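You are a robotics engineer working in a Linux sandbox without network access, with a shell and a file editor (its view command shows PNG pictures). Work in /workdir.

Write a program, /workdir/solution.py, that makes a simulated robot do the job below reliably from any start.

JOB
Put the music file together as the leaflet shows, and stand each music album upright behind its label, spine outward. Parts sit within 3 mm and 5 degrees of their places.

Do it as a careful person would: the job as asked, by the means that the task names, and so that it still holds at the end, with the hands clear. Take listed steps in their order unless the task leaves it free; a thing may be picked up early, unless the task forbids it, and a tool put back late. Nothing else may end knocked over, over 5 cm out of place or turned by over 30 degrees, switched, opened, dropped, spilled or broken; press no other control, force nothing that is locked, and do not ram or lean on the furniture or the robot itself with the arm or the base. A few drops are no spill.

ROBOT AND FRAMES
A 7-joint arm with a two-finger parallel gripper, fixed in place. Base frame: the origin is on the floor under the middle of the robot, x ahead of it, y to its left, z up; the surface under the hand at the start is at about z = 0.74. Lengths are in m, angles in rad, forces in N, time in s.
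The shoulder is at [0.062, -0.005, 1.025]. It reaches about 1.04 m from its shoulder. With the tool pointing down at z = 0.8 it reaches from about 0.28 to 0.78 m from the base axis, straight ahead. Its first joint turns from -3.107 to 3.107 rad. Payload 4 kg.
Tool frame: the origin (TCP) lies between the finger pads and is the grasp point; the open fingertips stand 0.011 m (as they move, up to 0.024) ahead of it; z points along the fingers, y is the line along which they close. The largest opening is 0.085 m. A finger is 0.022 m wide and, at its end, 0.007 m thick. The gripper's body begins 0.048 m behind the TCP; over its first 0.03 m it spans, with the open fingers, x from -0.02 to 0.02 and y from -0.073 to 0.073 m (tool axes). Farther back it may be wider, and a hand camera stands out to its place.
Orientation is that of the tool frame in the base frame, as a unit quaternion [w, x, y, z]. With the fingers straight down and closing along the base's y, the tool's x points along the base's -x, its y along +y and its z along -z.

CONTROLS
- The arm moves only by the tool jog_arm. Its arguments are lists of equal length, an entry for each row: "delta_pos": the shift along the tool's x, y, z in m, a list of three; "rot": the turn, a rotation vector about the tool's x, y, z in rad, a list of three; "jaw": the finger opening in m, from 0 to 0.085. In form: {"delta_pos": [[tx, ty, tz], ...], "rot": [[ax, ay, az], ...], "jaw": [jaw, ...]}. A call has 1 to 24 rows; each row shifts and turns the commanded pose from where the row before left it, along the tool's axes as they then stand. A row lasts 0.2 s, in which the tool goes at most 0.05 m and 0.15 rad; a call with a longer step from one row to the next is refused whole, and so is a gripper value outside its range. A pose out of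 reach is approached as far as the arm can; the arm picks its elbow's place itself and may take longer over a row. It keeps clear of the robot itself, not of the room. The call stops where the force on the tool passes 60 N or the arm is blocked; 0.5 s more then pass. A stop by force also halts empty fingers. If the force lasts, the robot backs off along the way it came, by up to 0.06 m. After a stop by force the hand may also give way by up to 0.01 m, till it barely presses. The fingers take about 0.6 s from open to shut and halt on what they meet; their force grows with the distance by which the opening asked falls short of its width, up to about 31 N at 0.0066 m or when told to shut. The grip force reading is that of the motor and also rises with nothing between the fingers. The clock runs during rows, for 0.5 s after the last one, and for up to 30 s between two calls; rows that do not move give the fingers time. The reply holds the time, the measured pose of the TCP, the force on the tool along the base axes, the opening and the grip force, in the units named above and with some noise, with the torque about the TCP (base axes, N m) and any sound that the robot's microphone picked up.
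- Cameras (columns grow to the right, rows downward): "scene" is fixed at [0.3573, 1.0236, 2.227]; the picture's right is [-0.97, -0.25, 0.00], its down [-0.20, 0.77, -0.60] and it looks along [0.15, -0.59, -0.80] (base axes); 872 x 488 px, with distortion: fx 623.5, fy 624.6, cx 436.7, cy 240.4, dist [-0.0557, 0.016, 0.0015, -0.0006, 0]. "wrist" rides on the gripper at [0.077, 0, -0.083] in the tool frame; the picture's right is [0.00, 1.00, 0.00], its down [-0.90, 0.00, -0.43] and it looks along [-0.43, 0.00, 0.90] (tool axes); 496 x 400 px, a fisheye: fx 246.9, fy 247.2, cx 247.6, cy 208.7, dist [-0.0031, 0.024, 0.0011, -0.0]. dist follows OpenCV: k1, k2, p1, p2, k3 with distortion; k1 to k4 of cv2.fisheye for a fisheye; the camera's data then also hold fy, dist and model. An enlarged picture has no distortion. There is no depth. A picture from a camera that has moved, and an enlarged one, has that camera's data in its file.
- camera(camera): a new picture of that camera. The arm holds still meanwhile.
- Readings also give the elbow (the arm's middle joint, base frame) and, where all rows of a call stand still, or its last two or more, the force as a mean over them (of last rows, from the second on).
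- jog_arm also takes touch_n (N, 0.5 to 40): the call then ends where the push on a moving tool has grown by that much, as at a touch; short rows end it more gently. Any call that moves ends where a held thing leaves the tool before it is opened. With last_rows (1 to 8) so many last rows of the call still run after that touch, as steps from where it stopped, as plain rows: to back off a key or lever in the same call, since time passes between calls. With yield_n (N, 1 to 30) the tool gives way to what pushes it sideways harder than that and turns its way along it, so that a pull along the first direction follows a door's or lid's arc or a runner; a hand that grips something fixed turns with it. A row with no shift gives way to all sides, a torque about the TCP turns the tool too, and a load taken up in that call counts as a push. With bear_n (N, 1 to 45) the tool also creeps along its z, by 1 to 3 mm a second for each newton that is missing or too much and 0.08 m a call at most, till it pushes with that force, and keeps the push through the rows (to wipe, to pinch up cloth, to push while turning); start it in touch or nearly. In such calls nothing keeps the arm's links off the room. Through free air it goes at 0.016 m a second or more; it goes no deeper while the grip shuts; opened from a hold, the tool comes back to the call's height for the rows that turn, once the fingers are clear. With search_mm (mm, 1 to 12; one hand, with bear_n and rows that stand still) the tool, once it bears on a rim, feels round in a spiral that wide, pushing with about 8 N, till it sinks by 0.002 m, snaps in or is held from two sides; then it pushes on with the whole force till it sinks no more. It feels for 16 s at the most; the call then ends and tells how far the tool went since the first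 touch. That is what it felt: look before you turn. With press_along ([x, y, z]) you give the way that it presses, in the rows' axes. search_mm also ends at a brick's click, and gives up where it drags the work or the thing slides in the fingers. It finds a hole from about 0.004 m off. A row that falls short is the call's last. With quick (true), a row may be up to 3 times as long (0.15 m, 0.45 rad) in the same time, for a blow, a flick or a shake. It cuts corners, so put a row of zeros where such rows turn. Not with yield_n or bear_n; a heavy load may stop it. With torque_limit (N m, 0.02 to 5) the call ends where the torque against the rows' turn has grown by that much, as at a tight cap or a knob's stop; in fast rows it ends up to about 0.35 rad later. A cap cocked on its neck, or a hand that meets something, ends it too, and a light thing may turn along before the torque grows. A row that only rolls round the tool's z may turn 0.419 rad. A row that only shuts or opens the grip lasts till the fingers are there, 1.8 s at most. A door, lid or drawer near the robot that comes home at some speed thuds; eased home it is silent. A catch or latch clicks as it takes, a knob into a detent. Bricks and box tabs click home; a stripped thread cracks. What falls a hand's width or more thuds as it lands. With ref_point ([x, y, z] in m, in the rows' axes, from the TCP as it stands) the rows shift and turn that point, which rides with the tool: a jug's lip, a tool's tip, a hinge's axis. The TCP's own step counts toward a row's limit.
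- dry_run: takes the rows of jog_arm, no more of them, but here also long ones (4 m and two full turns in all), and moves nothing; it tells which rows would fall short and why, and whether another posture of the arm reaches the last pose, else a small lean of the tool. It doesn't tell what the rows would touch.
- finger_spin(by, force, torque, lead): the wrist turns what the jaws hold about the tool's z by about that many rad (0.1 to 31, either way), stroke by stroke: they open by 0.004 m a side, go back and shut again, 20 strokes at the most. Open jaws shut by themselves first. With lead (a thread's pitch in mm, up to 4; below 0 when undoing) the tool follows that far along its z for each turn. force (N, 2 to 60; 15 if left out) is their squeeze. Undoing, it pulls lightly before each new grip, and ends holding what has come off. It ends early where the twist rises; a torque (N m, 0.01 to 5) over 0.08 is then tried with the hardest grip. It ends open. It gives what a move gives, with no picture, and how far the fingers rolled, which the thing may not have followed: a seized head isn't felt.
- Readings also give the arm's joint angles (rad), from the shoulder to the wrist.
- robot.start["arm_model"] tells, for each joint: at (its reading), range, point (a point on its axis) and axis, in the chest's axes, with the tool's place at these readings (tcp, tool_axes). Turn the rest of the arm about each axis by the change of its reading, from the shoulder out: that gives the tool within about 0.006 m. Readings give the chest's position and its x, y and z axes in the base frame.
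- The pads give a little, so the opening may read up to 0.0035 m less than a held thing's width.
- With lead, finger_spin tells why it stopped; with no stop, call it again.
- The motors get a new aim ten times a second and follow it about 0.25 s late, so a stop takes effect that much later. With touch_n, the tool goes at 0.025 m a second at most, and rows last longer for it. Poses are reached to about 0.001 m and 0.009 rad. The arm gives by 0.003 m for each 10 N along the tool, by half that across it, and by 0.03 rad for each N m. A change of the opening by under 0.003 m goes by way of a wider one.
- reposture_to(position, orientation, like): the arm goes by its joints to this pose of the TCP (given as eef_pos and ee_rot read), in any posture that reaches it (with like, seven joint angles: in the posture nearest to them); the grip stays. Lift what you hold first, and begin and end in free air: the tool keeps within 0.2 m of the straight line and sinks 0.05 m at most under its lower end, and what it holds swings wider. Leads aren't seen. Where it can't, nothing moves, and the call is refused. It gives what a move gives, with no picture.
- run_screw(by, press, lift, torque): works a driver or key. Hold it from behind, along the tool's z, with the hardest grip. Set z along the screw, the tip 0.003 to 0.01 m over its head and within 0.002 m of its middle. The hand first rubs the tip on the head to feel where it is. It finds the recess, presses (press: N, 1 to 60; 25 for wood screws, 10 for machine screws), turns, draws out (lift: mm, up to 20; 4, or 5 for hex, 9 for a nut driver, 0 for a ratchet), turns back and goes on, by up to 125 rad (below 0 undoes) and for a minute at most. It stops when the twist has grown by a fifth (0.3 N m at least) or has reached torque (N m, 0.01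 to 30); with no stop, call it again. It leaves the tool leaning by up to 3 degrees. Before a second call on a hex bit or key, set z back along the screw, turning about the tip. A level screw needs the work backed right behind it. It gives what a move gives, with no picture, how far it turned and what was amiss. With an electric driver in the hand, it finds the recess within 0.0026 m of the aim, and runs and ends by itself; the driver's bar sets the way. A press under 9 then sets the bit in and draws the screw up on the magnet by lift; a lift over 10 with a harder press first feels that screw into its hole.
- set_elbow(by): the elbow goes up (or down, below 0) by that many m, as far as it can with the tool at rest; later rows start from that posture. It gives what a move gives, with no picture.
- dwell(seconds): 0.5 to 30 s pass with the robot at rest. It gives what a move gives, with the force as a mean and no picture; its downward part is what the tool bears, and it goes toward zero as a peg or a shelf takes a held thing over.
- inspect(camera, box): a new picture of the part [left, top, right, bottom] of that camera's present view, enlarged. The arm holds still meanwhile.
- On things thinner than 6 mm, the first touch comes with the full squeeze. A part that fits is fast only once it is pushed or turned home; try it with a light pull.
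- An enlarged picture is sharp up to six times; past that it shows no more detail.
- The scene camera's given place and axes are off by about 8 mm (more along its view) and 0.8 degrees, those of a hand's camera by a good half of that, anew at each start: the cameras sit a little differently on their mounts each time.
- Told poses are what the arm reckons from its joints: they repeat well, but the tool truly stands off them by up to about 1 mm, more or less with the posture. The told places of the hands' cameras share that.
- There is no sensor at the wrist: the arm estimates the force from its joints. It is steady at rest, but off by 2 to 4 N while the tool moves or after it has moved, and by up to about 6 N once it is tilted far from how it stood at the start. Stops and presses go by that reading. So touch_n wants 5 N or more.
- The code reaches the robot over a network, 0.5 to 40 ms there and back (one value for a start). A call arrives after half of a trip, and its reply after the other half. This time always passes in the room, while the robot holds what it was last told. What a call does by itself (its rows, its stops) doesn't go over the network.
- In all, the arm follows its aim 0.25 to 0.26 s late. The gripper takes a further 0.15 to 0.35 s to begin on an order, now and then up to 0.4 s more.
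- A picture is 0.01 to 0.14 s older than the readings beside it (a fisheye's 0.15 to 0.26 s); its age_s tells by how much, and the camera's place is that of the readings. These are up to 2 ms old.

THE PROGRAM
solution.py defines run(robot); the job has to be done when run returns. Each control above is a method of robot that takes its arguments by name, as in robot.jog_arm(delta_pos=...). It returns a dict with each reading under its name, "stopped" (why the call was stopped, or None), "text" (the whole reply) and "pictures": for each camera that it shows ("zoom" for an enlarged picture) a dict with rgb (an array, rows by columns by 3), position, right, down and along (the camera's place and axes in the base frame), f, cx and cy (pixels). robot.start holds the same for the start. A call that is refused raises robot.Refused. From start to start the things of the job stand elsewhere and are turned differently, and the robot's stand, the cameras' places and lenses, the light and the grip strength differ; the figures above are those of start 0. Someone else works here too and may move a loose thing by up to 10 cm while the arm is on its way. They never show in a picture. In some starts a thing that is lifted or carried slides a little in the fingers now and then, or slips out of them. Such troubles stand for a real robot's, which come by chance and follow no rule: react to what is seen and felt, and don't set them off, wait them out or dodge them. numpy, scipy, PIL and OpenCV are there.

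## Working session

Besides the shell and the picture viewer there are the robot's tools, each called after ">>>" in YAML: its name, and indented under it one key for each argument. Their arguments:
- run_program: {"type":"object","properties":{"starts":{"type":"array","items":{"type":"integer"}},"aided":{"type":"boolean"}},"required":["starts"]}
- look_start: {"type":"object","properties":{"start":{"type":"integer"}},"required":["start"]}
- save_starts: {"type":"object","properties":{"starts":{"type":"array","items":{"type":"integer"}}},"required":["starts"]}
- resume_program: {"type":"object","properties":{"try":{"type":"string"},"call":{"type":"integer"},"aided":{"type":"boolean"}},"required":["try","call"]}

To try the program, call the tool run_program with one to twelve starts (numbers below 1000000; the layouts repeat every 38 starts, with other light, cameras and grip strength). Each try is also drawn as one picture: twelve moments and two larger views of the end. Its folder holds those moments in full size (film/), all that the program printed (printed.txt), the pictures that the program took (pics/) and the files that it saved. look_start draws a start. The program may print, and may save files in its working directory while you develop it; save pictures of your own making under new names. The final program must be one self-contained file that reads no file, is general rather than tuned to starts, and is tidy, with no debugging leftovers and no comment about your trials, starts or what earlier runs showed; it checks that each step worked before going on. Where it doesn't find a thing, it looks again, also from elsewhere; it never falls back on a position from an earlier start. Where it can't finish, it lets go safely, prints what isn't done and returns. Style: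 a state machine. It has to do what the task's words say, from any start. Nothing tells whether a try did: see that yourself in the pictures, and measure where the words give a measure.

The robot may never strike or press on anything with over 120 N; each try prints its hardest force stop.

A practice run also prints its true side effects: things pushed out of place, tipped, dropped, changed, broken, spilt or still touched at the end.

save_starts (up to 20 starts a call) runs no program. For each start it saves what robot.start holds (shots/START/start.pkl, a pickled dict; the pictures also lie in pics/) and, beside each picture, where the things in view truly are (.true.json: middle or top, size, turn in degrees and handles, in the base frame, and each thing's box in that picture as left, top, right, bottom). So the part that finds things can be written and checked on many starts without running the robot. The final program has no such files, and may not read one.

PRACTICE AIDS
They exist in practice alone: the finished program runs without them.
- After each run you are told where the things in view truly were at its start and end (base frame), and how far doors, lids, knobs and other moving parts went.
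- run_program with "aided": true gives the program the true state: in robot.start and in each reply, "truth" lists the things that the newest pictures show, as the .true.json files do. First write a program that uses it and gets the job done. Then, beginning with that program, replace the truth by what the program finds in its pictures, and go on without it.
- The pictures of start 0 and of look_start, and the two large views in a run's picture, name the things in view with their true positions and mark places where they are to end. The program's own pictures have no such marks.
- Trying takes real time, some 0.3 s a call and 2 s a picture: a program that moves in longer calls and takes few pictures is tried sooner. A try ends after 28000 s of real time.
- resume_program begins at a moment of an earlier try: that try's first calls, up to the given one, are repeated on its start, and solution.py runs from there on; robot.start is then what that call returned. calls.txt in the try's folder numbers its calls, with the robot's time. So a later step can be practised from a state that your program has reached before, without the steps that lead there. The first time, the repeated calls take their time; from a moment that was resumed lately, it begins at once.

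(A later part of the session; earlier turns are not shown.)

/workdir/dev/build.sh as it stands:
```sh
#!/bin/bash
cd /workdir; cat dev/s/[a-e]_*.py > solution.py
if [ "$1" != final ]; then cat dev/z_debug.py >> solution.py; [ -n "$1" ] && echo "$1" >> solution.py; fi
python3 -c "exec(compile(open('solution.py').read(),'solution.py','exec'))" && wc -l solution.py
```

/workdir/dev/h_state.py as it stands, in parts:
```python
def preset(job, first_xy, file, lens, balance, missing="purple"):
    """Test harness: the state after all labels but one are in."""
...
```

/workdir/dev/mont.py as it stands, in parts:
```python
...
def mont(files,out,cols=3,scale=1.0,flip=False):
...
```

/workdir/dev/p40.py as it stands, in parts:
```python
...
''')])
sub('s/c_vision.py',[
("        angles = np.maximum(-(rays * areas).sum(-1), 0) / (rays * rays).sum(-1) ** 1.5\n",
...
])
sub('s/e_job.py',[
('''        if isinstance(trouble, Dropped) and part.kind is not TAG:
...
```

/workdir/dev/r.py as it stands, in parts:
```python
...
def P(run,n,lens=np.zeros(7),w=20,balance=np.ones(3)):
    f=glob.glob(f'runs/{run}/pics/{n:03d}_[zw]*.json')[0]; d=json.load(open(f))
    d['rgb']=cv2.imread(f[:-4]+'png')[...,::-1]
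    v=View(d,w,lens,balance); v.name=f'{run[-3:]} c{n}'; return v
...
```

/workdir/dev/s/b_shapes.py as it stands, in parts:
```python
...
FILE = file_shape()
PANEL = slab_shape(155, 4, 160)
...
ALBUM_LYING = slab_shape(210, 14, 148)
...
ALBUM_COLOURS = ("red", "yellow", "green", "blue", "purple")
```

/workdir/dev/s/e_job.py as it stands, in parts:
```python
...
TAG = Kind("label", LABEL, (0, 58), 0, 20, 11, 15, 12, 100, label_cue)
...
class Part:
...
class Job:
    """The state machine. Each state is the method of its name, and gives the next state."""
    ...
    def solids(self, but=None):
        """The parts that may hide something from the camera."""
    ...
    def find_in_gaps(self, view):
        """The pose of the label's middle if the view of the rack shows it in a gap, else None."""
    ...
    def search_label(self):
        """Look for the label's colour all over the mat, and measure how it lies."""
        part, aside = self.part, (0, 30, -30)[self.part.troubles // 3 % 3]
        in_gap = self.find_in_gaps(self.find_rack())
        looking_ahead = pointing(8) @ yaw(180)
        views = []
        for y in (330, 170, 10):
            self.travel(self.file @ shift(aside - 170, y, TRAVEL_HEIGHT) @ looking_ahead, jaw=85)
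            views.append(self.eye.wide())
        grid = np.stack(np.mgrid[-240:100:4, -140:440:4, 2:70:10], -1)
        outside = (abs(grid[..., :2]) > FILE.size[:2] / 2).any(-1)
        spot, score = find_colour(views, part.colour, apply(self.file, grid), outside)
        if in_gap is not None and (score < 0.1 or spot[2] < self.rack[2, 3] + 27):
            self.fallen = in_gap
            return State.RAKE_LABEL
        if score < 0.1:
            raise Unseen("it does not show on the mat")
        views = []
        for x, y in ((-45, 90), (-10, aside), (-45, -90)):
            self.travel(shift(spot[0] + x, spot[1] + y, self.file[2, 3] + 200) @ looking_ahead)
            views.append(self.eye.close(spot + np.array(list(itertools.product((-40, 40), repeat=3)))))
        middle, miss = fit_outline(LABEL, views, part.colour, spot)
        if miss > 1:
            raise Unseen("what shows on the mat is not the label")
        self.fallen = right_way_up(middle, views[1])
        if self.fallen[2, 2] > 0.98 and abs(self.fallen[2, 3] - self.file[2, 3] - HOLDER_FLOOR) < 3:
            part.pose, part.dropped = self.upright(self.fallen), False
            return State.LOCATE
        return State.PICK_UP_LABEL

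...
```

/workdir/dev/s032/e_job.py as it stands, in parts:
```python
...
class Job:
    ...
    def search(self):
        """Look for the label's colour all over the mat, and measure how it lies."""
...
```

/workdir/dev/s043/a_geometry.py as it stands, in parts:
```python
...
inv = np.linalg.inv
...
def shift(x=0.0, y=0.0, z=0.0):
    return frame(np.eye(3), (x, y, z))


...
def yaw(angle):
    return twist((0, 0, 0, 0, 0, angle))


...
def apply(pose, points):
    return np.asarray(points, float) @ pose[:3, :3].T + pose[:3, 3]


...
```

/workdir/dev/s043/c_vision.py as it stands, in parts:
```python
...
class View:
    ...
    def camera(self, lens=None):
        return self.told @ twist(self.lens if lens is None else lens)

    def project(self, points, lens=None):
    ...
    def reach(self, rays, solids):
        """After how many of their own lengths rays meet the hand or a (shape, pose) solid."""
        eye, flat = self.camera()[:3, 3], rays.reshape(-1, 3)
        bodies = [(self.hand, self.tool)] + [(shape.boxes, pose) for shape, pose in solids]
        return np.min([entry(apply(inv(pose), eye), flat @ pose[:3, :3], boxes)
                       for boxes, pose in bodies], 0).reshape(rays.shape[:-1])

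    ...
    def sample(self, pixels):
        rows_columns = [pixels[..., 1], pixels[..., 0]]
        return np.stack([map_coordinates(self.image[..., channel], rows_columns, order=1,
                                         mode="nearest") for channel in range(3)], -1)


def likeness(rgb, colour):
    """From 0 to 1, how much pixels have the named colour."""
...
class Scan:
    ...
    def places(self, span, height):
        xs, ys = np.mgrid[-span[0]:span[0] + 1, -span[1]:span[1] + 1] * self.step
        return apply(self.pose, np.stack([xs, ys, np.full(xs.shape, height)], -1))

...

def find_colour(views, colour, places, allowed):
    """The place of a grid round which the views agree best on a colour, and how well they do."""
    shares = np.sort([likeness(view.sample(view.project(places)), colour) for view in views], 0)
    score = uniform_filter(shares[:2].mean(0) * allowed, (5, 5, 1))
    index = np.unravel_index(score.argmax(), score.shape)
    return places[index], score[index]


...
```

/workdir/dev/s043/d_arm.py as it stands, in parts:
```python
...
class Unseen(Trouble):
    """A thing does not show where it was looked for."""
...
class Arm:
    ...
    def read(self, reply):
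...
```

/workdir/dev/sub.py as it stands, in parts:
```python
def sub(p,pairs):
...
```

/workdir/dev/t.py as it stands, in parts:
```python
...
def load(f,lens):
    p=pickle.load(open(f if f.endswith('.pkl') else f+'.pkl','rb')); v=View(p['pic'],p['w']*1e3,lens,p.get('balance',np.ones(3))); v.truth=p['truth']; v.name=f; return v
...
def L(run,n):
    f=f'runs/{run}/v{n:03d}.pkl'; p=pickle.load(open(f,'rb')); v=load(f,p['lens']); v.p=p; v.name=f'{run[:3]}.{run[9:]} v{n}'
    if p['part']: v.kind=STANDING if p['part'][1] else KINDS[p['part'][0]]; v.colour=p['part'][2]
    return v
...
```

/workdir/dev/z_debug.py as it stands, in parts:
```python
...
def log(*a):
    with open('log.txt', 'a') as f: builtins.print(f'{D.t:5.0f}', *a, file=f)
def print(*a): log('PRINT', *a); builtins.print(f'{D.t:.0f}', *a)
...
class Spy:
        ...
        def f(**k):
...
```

View /workdir/pics/a.png

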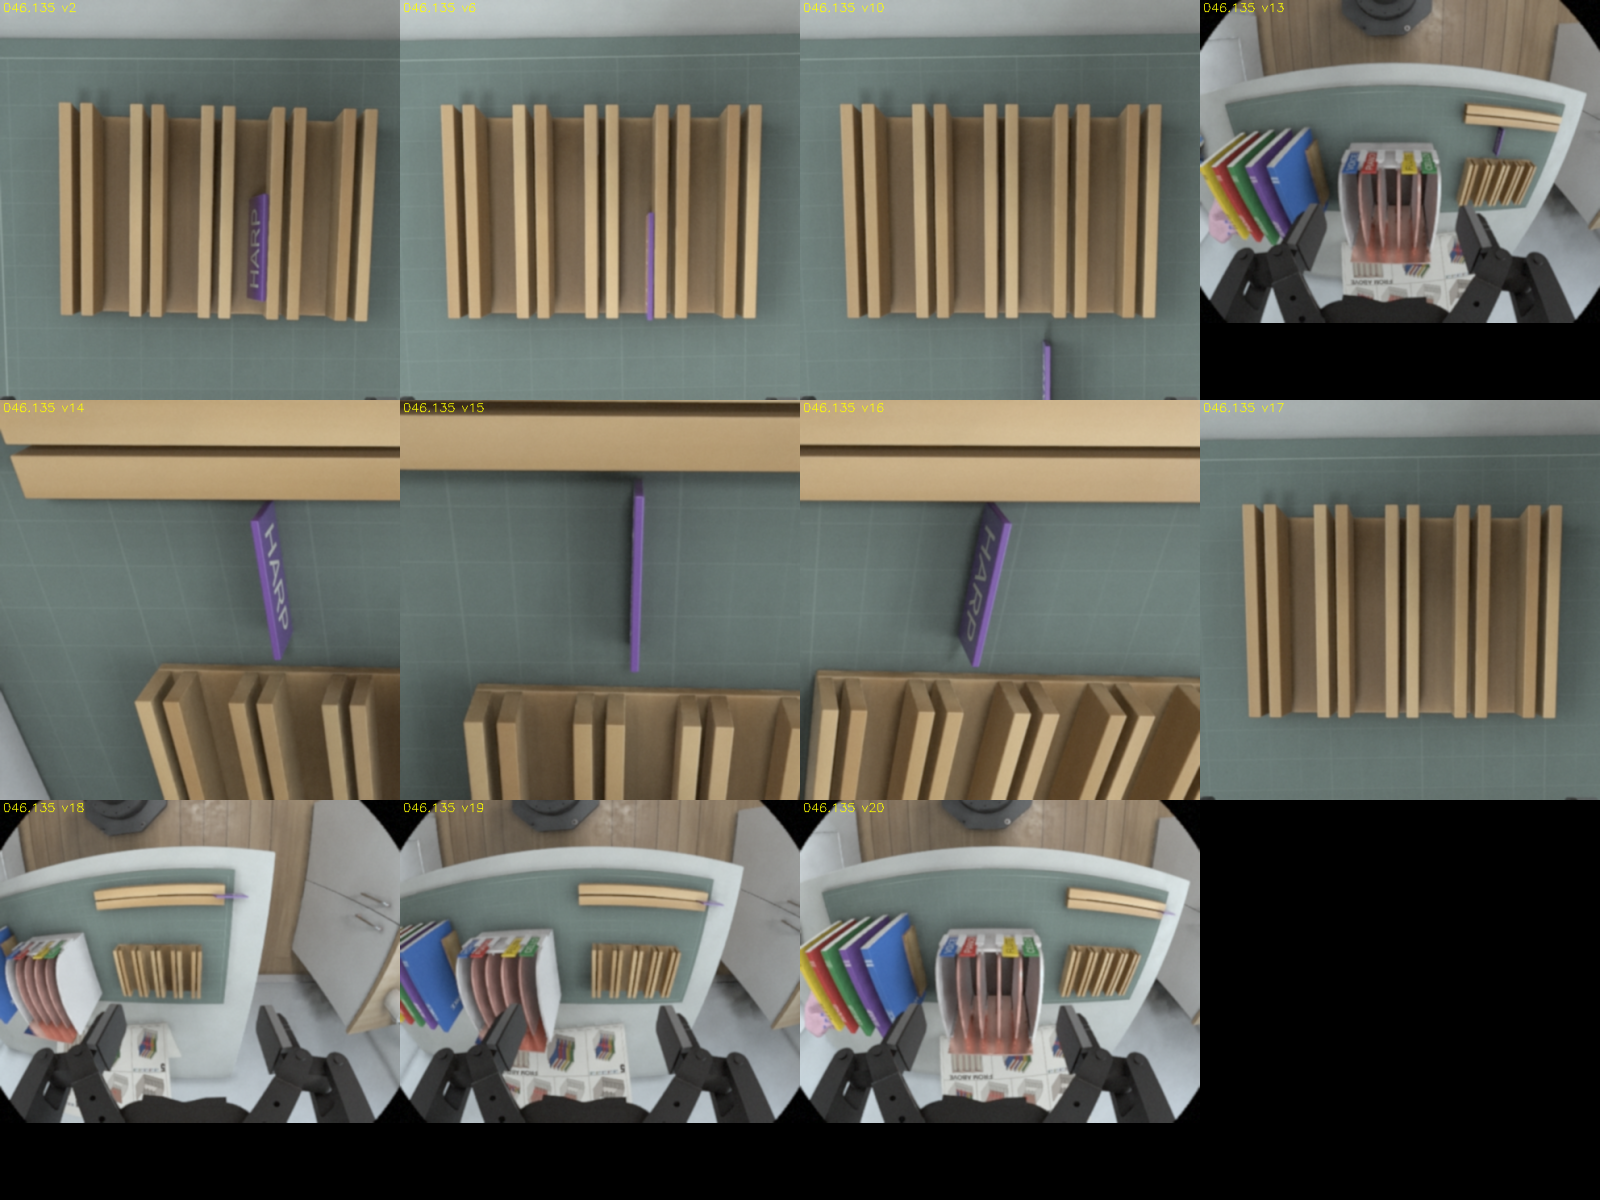

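```bash
cd /workdir; cat > dev/t56.py <<'E'
exec(open('/workdir/dev/t.py').read())
vs=[L('046_start135',n) for n in (18,19,20)]; F=vs[0].p['file']; ims=[]
for v in vs:
    u=v.project(np.array([[421,441,762.]]))[0].astype(int); c=v.image[u[1]-15:u[1]+15,u[0]-30:u[0]+30]
    hsv=cv2.cvtColor(np.float32(c),cv2.COLOR_RGB2HSV); l=likeness(c,'purple'); print(l.sum(),l.max(),hsv[11:20,30].round(2).tolist())
    ims+= [cv2.resize(np.uint8(c[...,::-1].clip(0,255)),None,fx=6,fy=6,interpolation=0)]
mont(ims,'pics/a.png',3)
grid = np.stack(np.mgrid[-240:100:4, -140:440:4, 2:70:10], -1); outside = (abs(grid[..., :2]) > FILE.size[:2] / 2).any(-1); pl=apply(F,grid)
for col in ALBUM_COLOURS:
    print(col,[ (np.round(inv(F)[:3,:3]@(a-F[:3,3])),round(float(b),3)) for a,b in [find_colour(vs,col,pl,outside),find_colour(vs[:2],col,pl,outside)]])
E
python3 dev/t56.py
```

```text
44.15363 1.0 [[201.02000427246094, 0.12999999523162842, 76.83999633789062], [232.22999572753906, 0.15000000596046448, 84.83999633789062], [251.4199981689453, 0.20999999344348907, 97.16000366210938], [256.760009765625, 0.28999999165534973, 107.70999908447266], [258.45001220703125, 0.3499999940395355, 124.5199966430664], [256.8900146484375, 0.3499999940395355, 149.6699981689453], [254.8300018310547, 0.33000001311302185, 154.25], [250.44000244140625, 0.2800000011920929, 129.22999572753906], [232.8800048828125, 0.20000000298023224, 98.45999908447266]]
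3.074476 0.53143865 [[193.6699981689453, 0.07999999821186066, 94.69999694824219], [227.5, 0.09000000357627869, 103.06999969482422], [244.9600067138672, 0.11999999731779099, 116.33000183105469], [251.22000122070312, 0.1599999964237213, 126.69000244140625], [254.66000366210938, 0.2199999988079071, 133.5399932861328], [253.77999877929688, 0.25, 146.33999633789062], [249.58999633789062, 0.23000000417232513, 158.16000366210938], [242.41000366210938, 0.18000000715255737, 157.9499969482422], [226.75, 0.11999999731779099, 151.22999572753906]]
0.0 0.0 [[37.310001373291016, 0.14000000059604645, 181.27999877929688], [29.860000610351562, 0.10000000149011612, 168.72999572753906], [351.54998779296875, 0.05000000074505806, 154.58999633789062], [282.8599853515625, 0.07999999821186066, 146.47999572753906], [265.7300109863281, 0.15000000596046448, 151.19000244140625], [258.4800109863281, 0.1599999964237213, 165.49000549316406], [247.5500030517578, 0.12999999523162842, 183.9600067138672], [229.7899932861328, 0.09000000357627869, 195.39999389648438], [209.0800018310547, 0.07000000029802322, 198.22000122070312]]
red [(array([-56., -92.,  52.]), 0.157), (array([-52., -96.,  42.]), 0.608)]
yellow [(array([ -92., -140.,   62.]), 0.0), (array([-28., -92.,   2.]), 0.387)]
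green [(array([-240., -140.,    2.]), 0.0), (array([-240., -140.,    2.]), 0.0)]
blue [(array([-124., -140.,   62.]), 0.677), (array([-124., -128.,   62.]), 1.0)]
purple [(array([-156.,  388.,    2.]), 0.015), (array([-156.,  388.,    2.]), 0.107)]
```

```bash
cd /workdir/dev; python3 - <<'E'
from sub import sub
sub('s/c_vision.py',[('''def find_colour(views, colour, places, allowed):
    """The place of a grid round which the views agree best on a colour, and how well they do."""
    shares = np.sort([likeness(view.sample(view.project(places)), colour) for view in views], 0)
''','''def find_colour(views, colour, places, allowed, alike):
    """The place of a grid round which the views agree best on a colour, and how well they do.

    What shows of some (shape, pose) solids that may be coloured alike does not count.
    """
    shares = np.sort([likeness(view.sample(view.project(places)), colour)
                      * np.isinf(view.reach(places - view.camera()[:3, 3], alike)) for view in views], 0)
''')])
sub('s/e_job.py',[('''        spot, score = find_colour(views, part.colour, apply(self.file, grid), outside)
''','''        places = apply(self.file, grid)
        alike = [solid for solid in self.solids() if solid[0] in (ALBUM_LYING, PANEL)]
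        spot, score = find_colour(views, part.colour, places, outside, alike)
'''),
('''        if score < 0.1:
            raise Unseen("it does not show on the mat")
        views = []
''','''        if score < 0.1:     # on its edge, it may show in one view only
            spot, score = max((find_colour([view], part.colour, places[:, :, :2], outside[:, :, :2], alike)
                               for view in views), key=lambda found: found[1])
        if score < 0.05:
            raise Unseen("it does not show on the mat")
        views = []
''')])
E
cd ..; cat > dev/t57.py <<'E'
exec(open('/workdir/dev/r.py').read()); exec(open('/workdir/dev/h_state.py').read())
class Fake:
    class Refused(Exception): pass
r=Fake(); r.start=pickle.load(open('shots/0/start.pkl','rb'))
def test(name,vs,job):
    F=job.file; grid = np.stack(np.mgrid[-240:100:4, -140:440:4, 2:70:10], -1); outside = (abs(grid[..., :2]) > FILE.size[:2] / 2).any(-1); pl=apply(F,grid)
    alike=[s for s in job.solids() if s[0] in (ALBUM_LYING,PANEL)]; out=name; t=time.time()
    for col in ALBUM_COLOURS:
        a,b=find_colour(vs,col,pl,outside,alike); c,d=max((find_colour([v],col,pl[:,:,:2],outside[:,:,:2],alike) for v in vs),key=lambda f:f[1])
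        out+=f'\n   {col} {apply(inv(F),a).round()} {b:.2f} / {apply(inv(F),c).round()} {d:.2f}'
    print(out,round(time.time()-t,1))
for st,xy,sets in ((135,(573.7,49.5),[(447,450,453),(481,484,487)]),(142,(673.2,-1.1),[(570,573,576),(607,610,613),(687,690,693)])):
    lens,bal,g,cases,num=pickle.load(open(f'/tmp/h{st}.pkl','rb')); job=Job(r); preset(job,xy,g,lens,bal)
    for s in sets: test(f'{st} {s}',[P(f'043_start{st}',num[c],lens,85,bal) for c in s],job)
    if st==135: test('046',[L('046_start135',n) for n in (18,19,20)],job)
E
python3 dev/t57.py
```

```text
135 (447, 450, 453)
   red [-48. -92.  52.] 0.16 / [ -28. -140.   12.] 0.94
   yellow [-100.   28.   62.] 0.04 / [-16. -92.   2.] 0.88
   green [-240. -140.    2.] 0.00 / [-20.  88.   2.] 0.61
   blue [-64. -92.  52.] 0.06 / [-16. -92.   2.] 0.97
   purple [-184.   60.    2.] 0.79 / [-144.   64.   12.] 0.87 2.9
135 (481, 484, 487)
   red [-56. -92.  52.] 0.15 / [ -36. -140.   12.] 0.90
   yellow [-168.  176.   42.] 0.00 / [-28. -92.   2.] 0.78
   green [-240. -140.    2.] 0.00 / [-32.  88.   2.] 0.54
   blue [-72. -92.  62.] 0.05 / [-36. -92.  12.] 0.93
   purple [-240. -140.    2.] 0.00 / [ 20. 216.  12.] 0.41 2.6
046
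   red [-56. -92.  52.] 0.16 / [ -36. -140.   12.] 0.95
   yellow [ -8. 240.  32.] 0.00 / [-28. -92.   2.] 0.77
   green [-240. -140.    2.] 0.00 / [-32.  88.   2.] 0.56
   blue [-72. -92.  62.] 0.05 / [-28. -92.   2.] 0.97
   purple [-156.  388.    2.] 0.01 / [-156.  388.    2.] 0.18 2.7
142 (570, 573, 576)
   red [-52. -92.  52.] 0.09 / [ -16. -112.    2.] 0.90
   yellow [-100.   24.   62.] 0.00 / [-20. -92.   2.] 0.81
   green [-100.   56.   62.] 0.00 / [-24.  92.   2.] 0.75
   blue [-68. -92.  62.] 0.06 / [ -32. -140.    2.] 0.96
   purple [-152.    0.    2.] 0.74 / [-156.    0.   12.] 0.85 2.8
142 (607, 610, 613)
   red [-52. -92.  52.] 0.05 / [ -16. -112.    2.] 0.85
   yellow [-100.   28.   62.] 0.03 / [-20. -92.   2.] 0.79
   green [-240. -140.    2.] 0.00 / [-24.  92.   2.] 0.71
   blue [-68. -92.  62.] 0.06 / [-20. -96.   2.] 0.97
   purple [ -8. 256.  32.] 0.84 / [  8. 248.  12.] 0.96 2.8
142 (687, 690, 693)
   red [-56. -92.  52.] 0.05 / [ -28. -104.    2.] 0.88
   yellow [-240. -140.    2.] 0.00 / [-32. -92.   2.] 0.75
   green [-240. -140.    2.] 0.00 / [-36.  92.   2.] 0.69
   blue [-72. -92.  62.] 0.05 / [-32. -92.   2.] 0.96
   purple [-100.    0.   62.] 0.43 / [-100.    0.   12.] 0.51 2.8
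```

```bash
cd /workdir/dev; python3 - <<'E'
from sub import sub
sub('s/e_job.py',[('''        places = apply(self.file, grid)
        alike = [solid for solid in self.solids() if solid[0] in (ALBUM_LYING, PANEL)]
        spot, score = find_colour(views, part.colour, places, outside, alike)
        if in_gap is not None and (score < 0.1 or spot[2] < self.rack[2, 3] + 27):
''','''        places, alike = apply(self.file, grid), self.solids()
        spot, score = find_colour(views, part.colour, places, outside, alike)
        sunk = (abs(apply(inv(self.rack), spot)) < (80, 80, 27)).all()
        if in_gap is not None and (score < 0.1 or sunk):
''')])
E
cd ..; sed -i 's/alike=\[s for s in job.solids() if s\[0\] in (ALBUM_LYING,PANEL)\]/alike=job.solids()/; s/for col in ALBUM_COLOURS/for col in ("purple",)/' dev/t57.py; python3 dev/t57.py > /tmp/o1 & 
cat > dev/t58.py <<'E'
exec(open('/workdir/dev/t.py').read())
import re
class J(Job):
    def __init__(s): pass
for d in sorted(glob.glob('runs/0[34]*/log.txt')):
    run=d.split('/')[1]
    for l in open(d):
        m=re.search(r'rack v(\d+) .*\[ *([-\d. ]+)\]\s*$',l)
        if m:
            try: v=L(run,int(m.group(1)))
            except Exception as e: continue
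            x,y,z,t=map(float,m.group(2).split()); j=J(); j.rack=v.p['file']@shift(x,y,z)@yaw(t); out=[]
            for col in ALBUM_COLOURS:
                j.part=Part(TAG,col,None); r=j.find_in_gaps(v)
                if r is not None: out.append((col,(inv(j.rack)@r)[:2,3].round().tolist()))
            print(run,m.group(1),v.colour,out,flush=True)
E
python3 dev/t58.py; wait; cat /tmp/o1
```

```text
030_start53 3 blue []
031_start46 2 purple []
036_start67 81 yellow []
037_start105 86 red []
037_start111 84 red []
040_start111 2 red []
041_start115 93 blue []
045_start135 2 purple [('purple', [-17.0, -20.0])]
045_start135 6 purple [('purple', [-38.0, -20.0])]
045_start135 10 purple [('purple', [-42.0, -20.0])]
045_start135 14 purple [('purple', [-42.0, -20.0])]
045_start135 18 purple [('purple', [-43.0, -20.0])]
045_start135 22 purple [('purple', [-43.0, -20.0])]
046_start135 2 purple [('purple', [-18.0, -20.0])]
046_start135 6 purple [('purple', [-30.0, -20.0])]
046_start135 10 purple []
046_start135 17 purple []
135 (447, 450, 453)
   purple [-184.   60.    2.] 0.79 / [-144.   64.   12.] 0.87 3.4
135 (481, 484, 487)
   purple [-240. -140.    2.] 0.00 / [ 20. 216.  12.] 0.41 3.2
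046
   purple [-156.  388.    2.] 0.01 / [-156.  388.    2.] 0.18 3.4
142 (570, 573, 576)
   purple [-152.    0.    2.] 0.74 / [-156.    0.   12.] 0.85 3.2
142 (607, 610, 613)
   purple [ -8. 256.  32.] 0.84 / [  8. 248.  12.] 0.96 3.5
142 (687, 690, 693)
   purple [-100.    4.   22.] 0.39 / [-100.    0.   12.] 0.51 3.5
```

```bash
cd /workdir; dev/build.sh final; python3 dev/lint.py; rm -rf dev/s047; cp -r dev/s dev/s047; diff -r dev/s043 dev/s | grep '^[<>]' | cut -c1-130
```

```text
2146 solution.py
undefined set()
once []
attrs set()
long []
> RACK_GAPS = (-60, -20, 20, 60)
< def find_colour(views, colour, places, allowed):
<     """The place of a grid round which the views agree best on a colour, and how well they do."""
<     shares = np.sort([likeness(view.sample(view.project(places)), colour) for view in views], 0)
> def find_colour(views, colour, places, allowed, alike):
>     """The place of a grid round which the views agree best on a colour, and how well they do.
> 
>     What shows of some (shape, pose) solids that may be coloured alike does not count.
>     """
>     shares = np.sort([likeness(view.sample(view.project(places)), colour)
>                       * np.isinf(view.reach(places - view.camera()[:3, 3], alike)) for view in views], 0)
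>     RAKE_LABEL = enum.auto()
<     def look_in_hand(self, drops):
>     def look_in_hand(self):
>         ends = apply(self.arm.aim @ self.held, self.part.kind.shape.ends)
>         return self.eye.close([*ends, *(ends - (0, 0, 35)), self.arm.aim[:3, 3]])
> 
>     def rate_drops(self, drops):
<         kind = self.part.kind
<         ends = apply(self.arm.aim @ self.held, kind.shape.ends)
<         view = self.eye.close([*ends, *(ends - (0, 0, 35)), self.arm.aim[:3, 3]])
>         kind, view = self.part.kind, self.look_in_hand()
<         view, score = self.look_in_hand(drops)
>         view, score = self.rate_drops(drops)
<         view, score = self.look_in_hand(drops)
>         view, score = self.rate_drops(drops)
<         rack_gap = np.copysign(20, (inv(pose) @ self.holder(MIRROR.name, WALL.name))[1, 3])
>         rack_gap = np.copysign(20, (inv(pose) @ self.rack_pose())[1, 3])
>     def find_pocket(self):
>         """The front wall's edges lie close together; a sharp view past the held label tells them apart."""
>         view, solids = self.look_in_hand(), self.solids()
>         fits = [fit(FILE, self.file @ shift(x, y), [view], (2, 2, 0, 0, 0, 0.1), solids=solids)
>                 for x in np.arange(-9, 9.1, 1.5) for y in (0, -1.5, 1.5)]
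>         pose, support = max(fits, key=lambda found: found[1] - distance(found[0], self.file) / 100)
>         if support > 0.65:
>             self.file = pose
> 
>         self.find_pocket()
>     def rack_pose(self):
>         return self.holder(MIRROR.name, WALL.name) if self.rack is None else self.rack
> 
<         rack = self.holder(MIRROR.name, WALL.name) if self.rack is None else self.rack
<         return self.solids() + strip + [(FILE, self.file), (RACK, rack), (BOOK_BLOCK, block)]
>         return self.solids() + strip + [(FILE, self.file), (RACK, self.rack_pose()), (BOOK_BLOCK, block)]
<         """Measure the emptied rack; it stands where the panel and the dividers stood."""
<         guess = self.holder(MIRROR.name, WALL.name)
<         self.travel(guess @ shift(-70, 0, 200) @ pointing(20))
>         """Measure the emptied rack, where the panel and the dividers stood. Gives the view of it."""
>         guess = self.rack_pose()
>         self.travel(guess @ shift(-70, 0, 200) @ pointing(20), jaw=85)
>         return view
> 
>     def find_in_gaps(self, view):
>         """The pose of the label's middle if the view of the rack shows it in a gap, else None."""
>         xs = np.arange(-80, 81, 2)
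>         places = np.array([[[(x, gap + y, 15) for y in range(-9, 10, 2)] for x in xs] for gap in RACK_GAPS])
>         shown = likeness(view.sample(view.project(apply(self.rack, places))), self.part.colour).mean(2)
>         gap = shown.sum(1).argmax()
>         if shown[gap].sum() < 1.5:
>             return None
>         return self.rack @ shift(np.average(xs, weights=shown[gap]), RACK_GAPS[gap], 15)
<         if self.rack is None:
<             self.find_rack()
>         in_gap = self.find_in_gaps(self.find_rack())
<         spot, score = find_colour(views, part.colour, apply(self.file, grid), outside)
<         if score < 0.1:
>         places, alike = apply(self.file, grid), self.solids()
>         spot, score = find_colour(views, part.colour, places, outside, alike)
>         sunk = (abs(apply(inv(self.rack), spot)) < (80, 80, 27)).all()
>         if in_gap is not None and (score < 0.1 or sunk):
>             self.fallen = in_gap
>             return State.RAKE_LABEL
>         if score < 0.1:     # on its edge, it may show in one view only
>             spot, score = max((find_colour([view], part.colour, places[:, :, :2], outside[:, :, :2], alike)
>                                for view in views), key=lambda found: found[1])
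>         if score < 0.05:
> 
>     def rake_label(self):
>         """Push the label along its gap and out of the rack, the fingers astride the bars beside it."""
>         def tips(x, z):
>             return arm.reachable(self.rack @ shift(x, bars, z) @ pointing(20) @ shift(z=-fingertip(opening)))
> 
>         arm, opening = self.arm, 23
>         middle, gap, _ = apply(inv(self.rack), self.fallen[:3, 3])
>         behind, bars = middle + 52, gap + (20, -20)[self.part.troubles % 2]
>         self.travel(tips(behind, 85), jaw=opening)
>         arm.move(tips(behind, 45))
>         with contextlib.suppress(Blocked):
>             arm.move(tips(behind, 11), touch=7)
>         height = apply(inv(self.rack) @ arm.aim, (0, 0, fingertip(opening)))[2] + 2
>         arm.move(tips(behind, height))
>         arm.move(tips(-62, height), touch=14)
>         arm.move(tips(-55, height), tips(-55, 70), step=15)
>         self.part.troubles += 1
>         return State.WITHDRAW
```

```bash
cd /workdir; wc -l solution.py; python3 dev/lint.py; cat dev/s/[a-e]_*.py | diff -q - solution.py; ls runs | tail -5
```

```text
2146 solution.py
undefined set()
once []
attrs set()
long []
043_start161
043_start169
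043_start171
045_start135
046_start135
```

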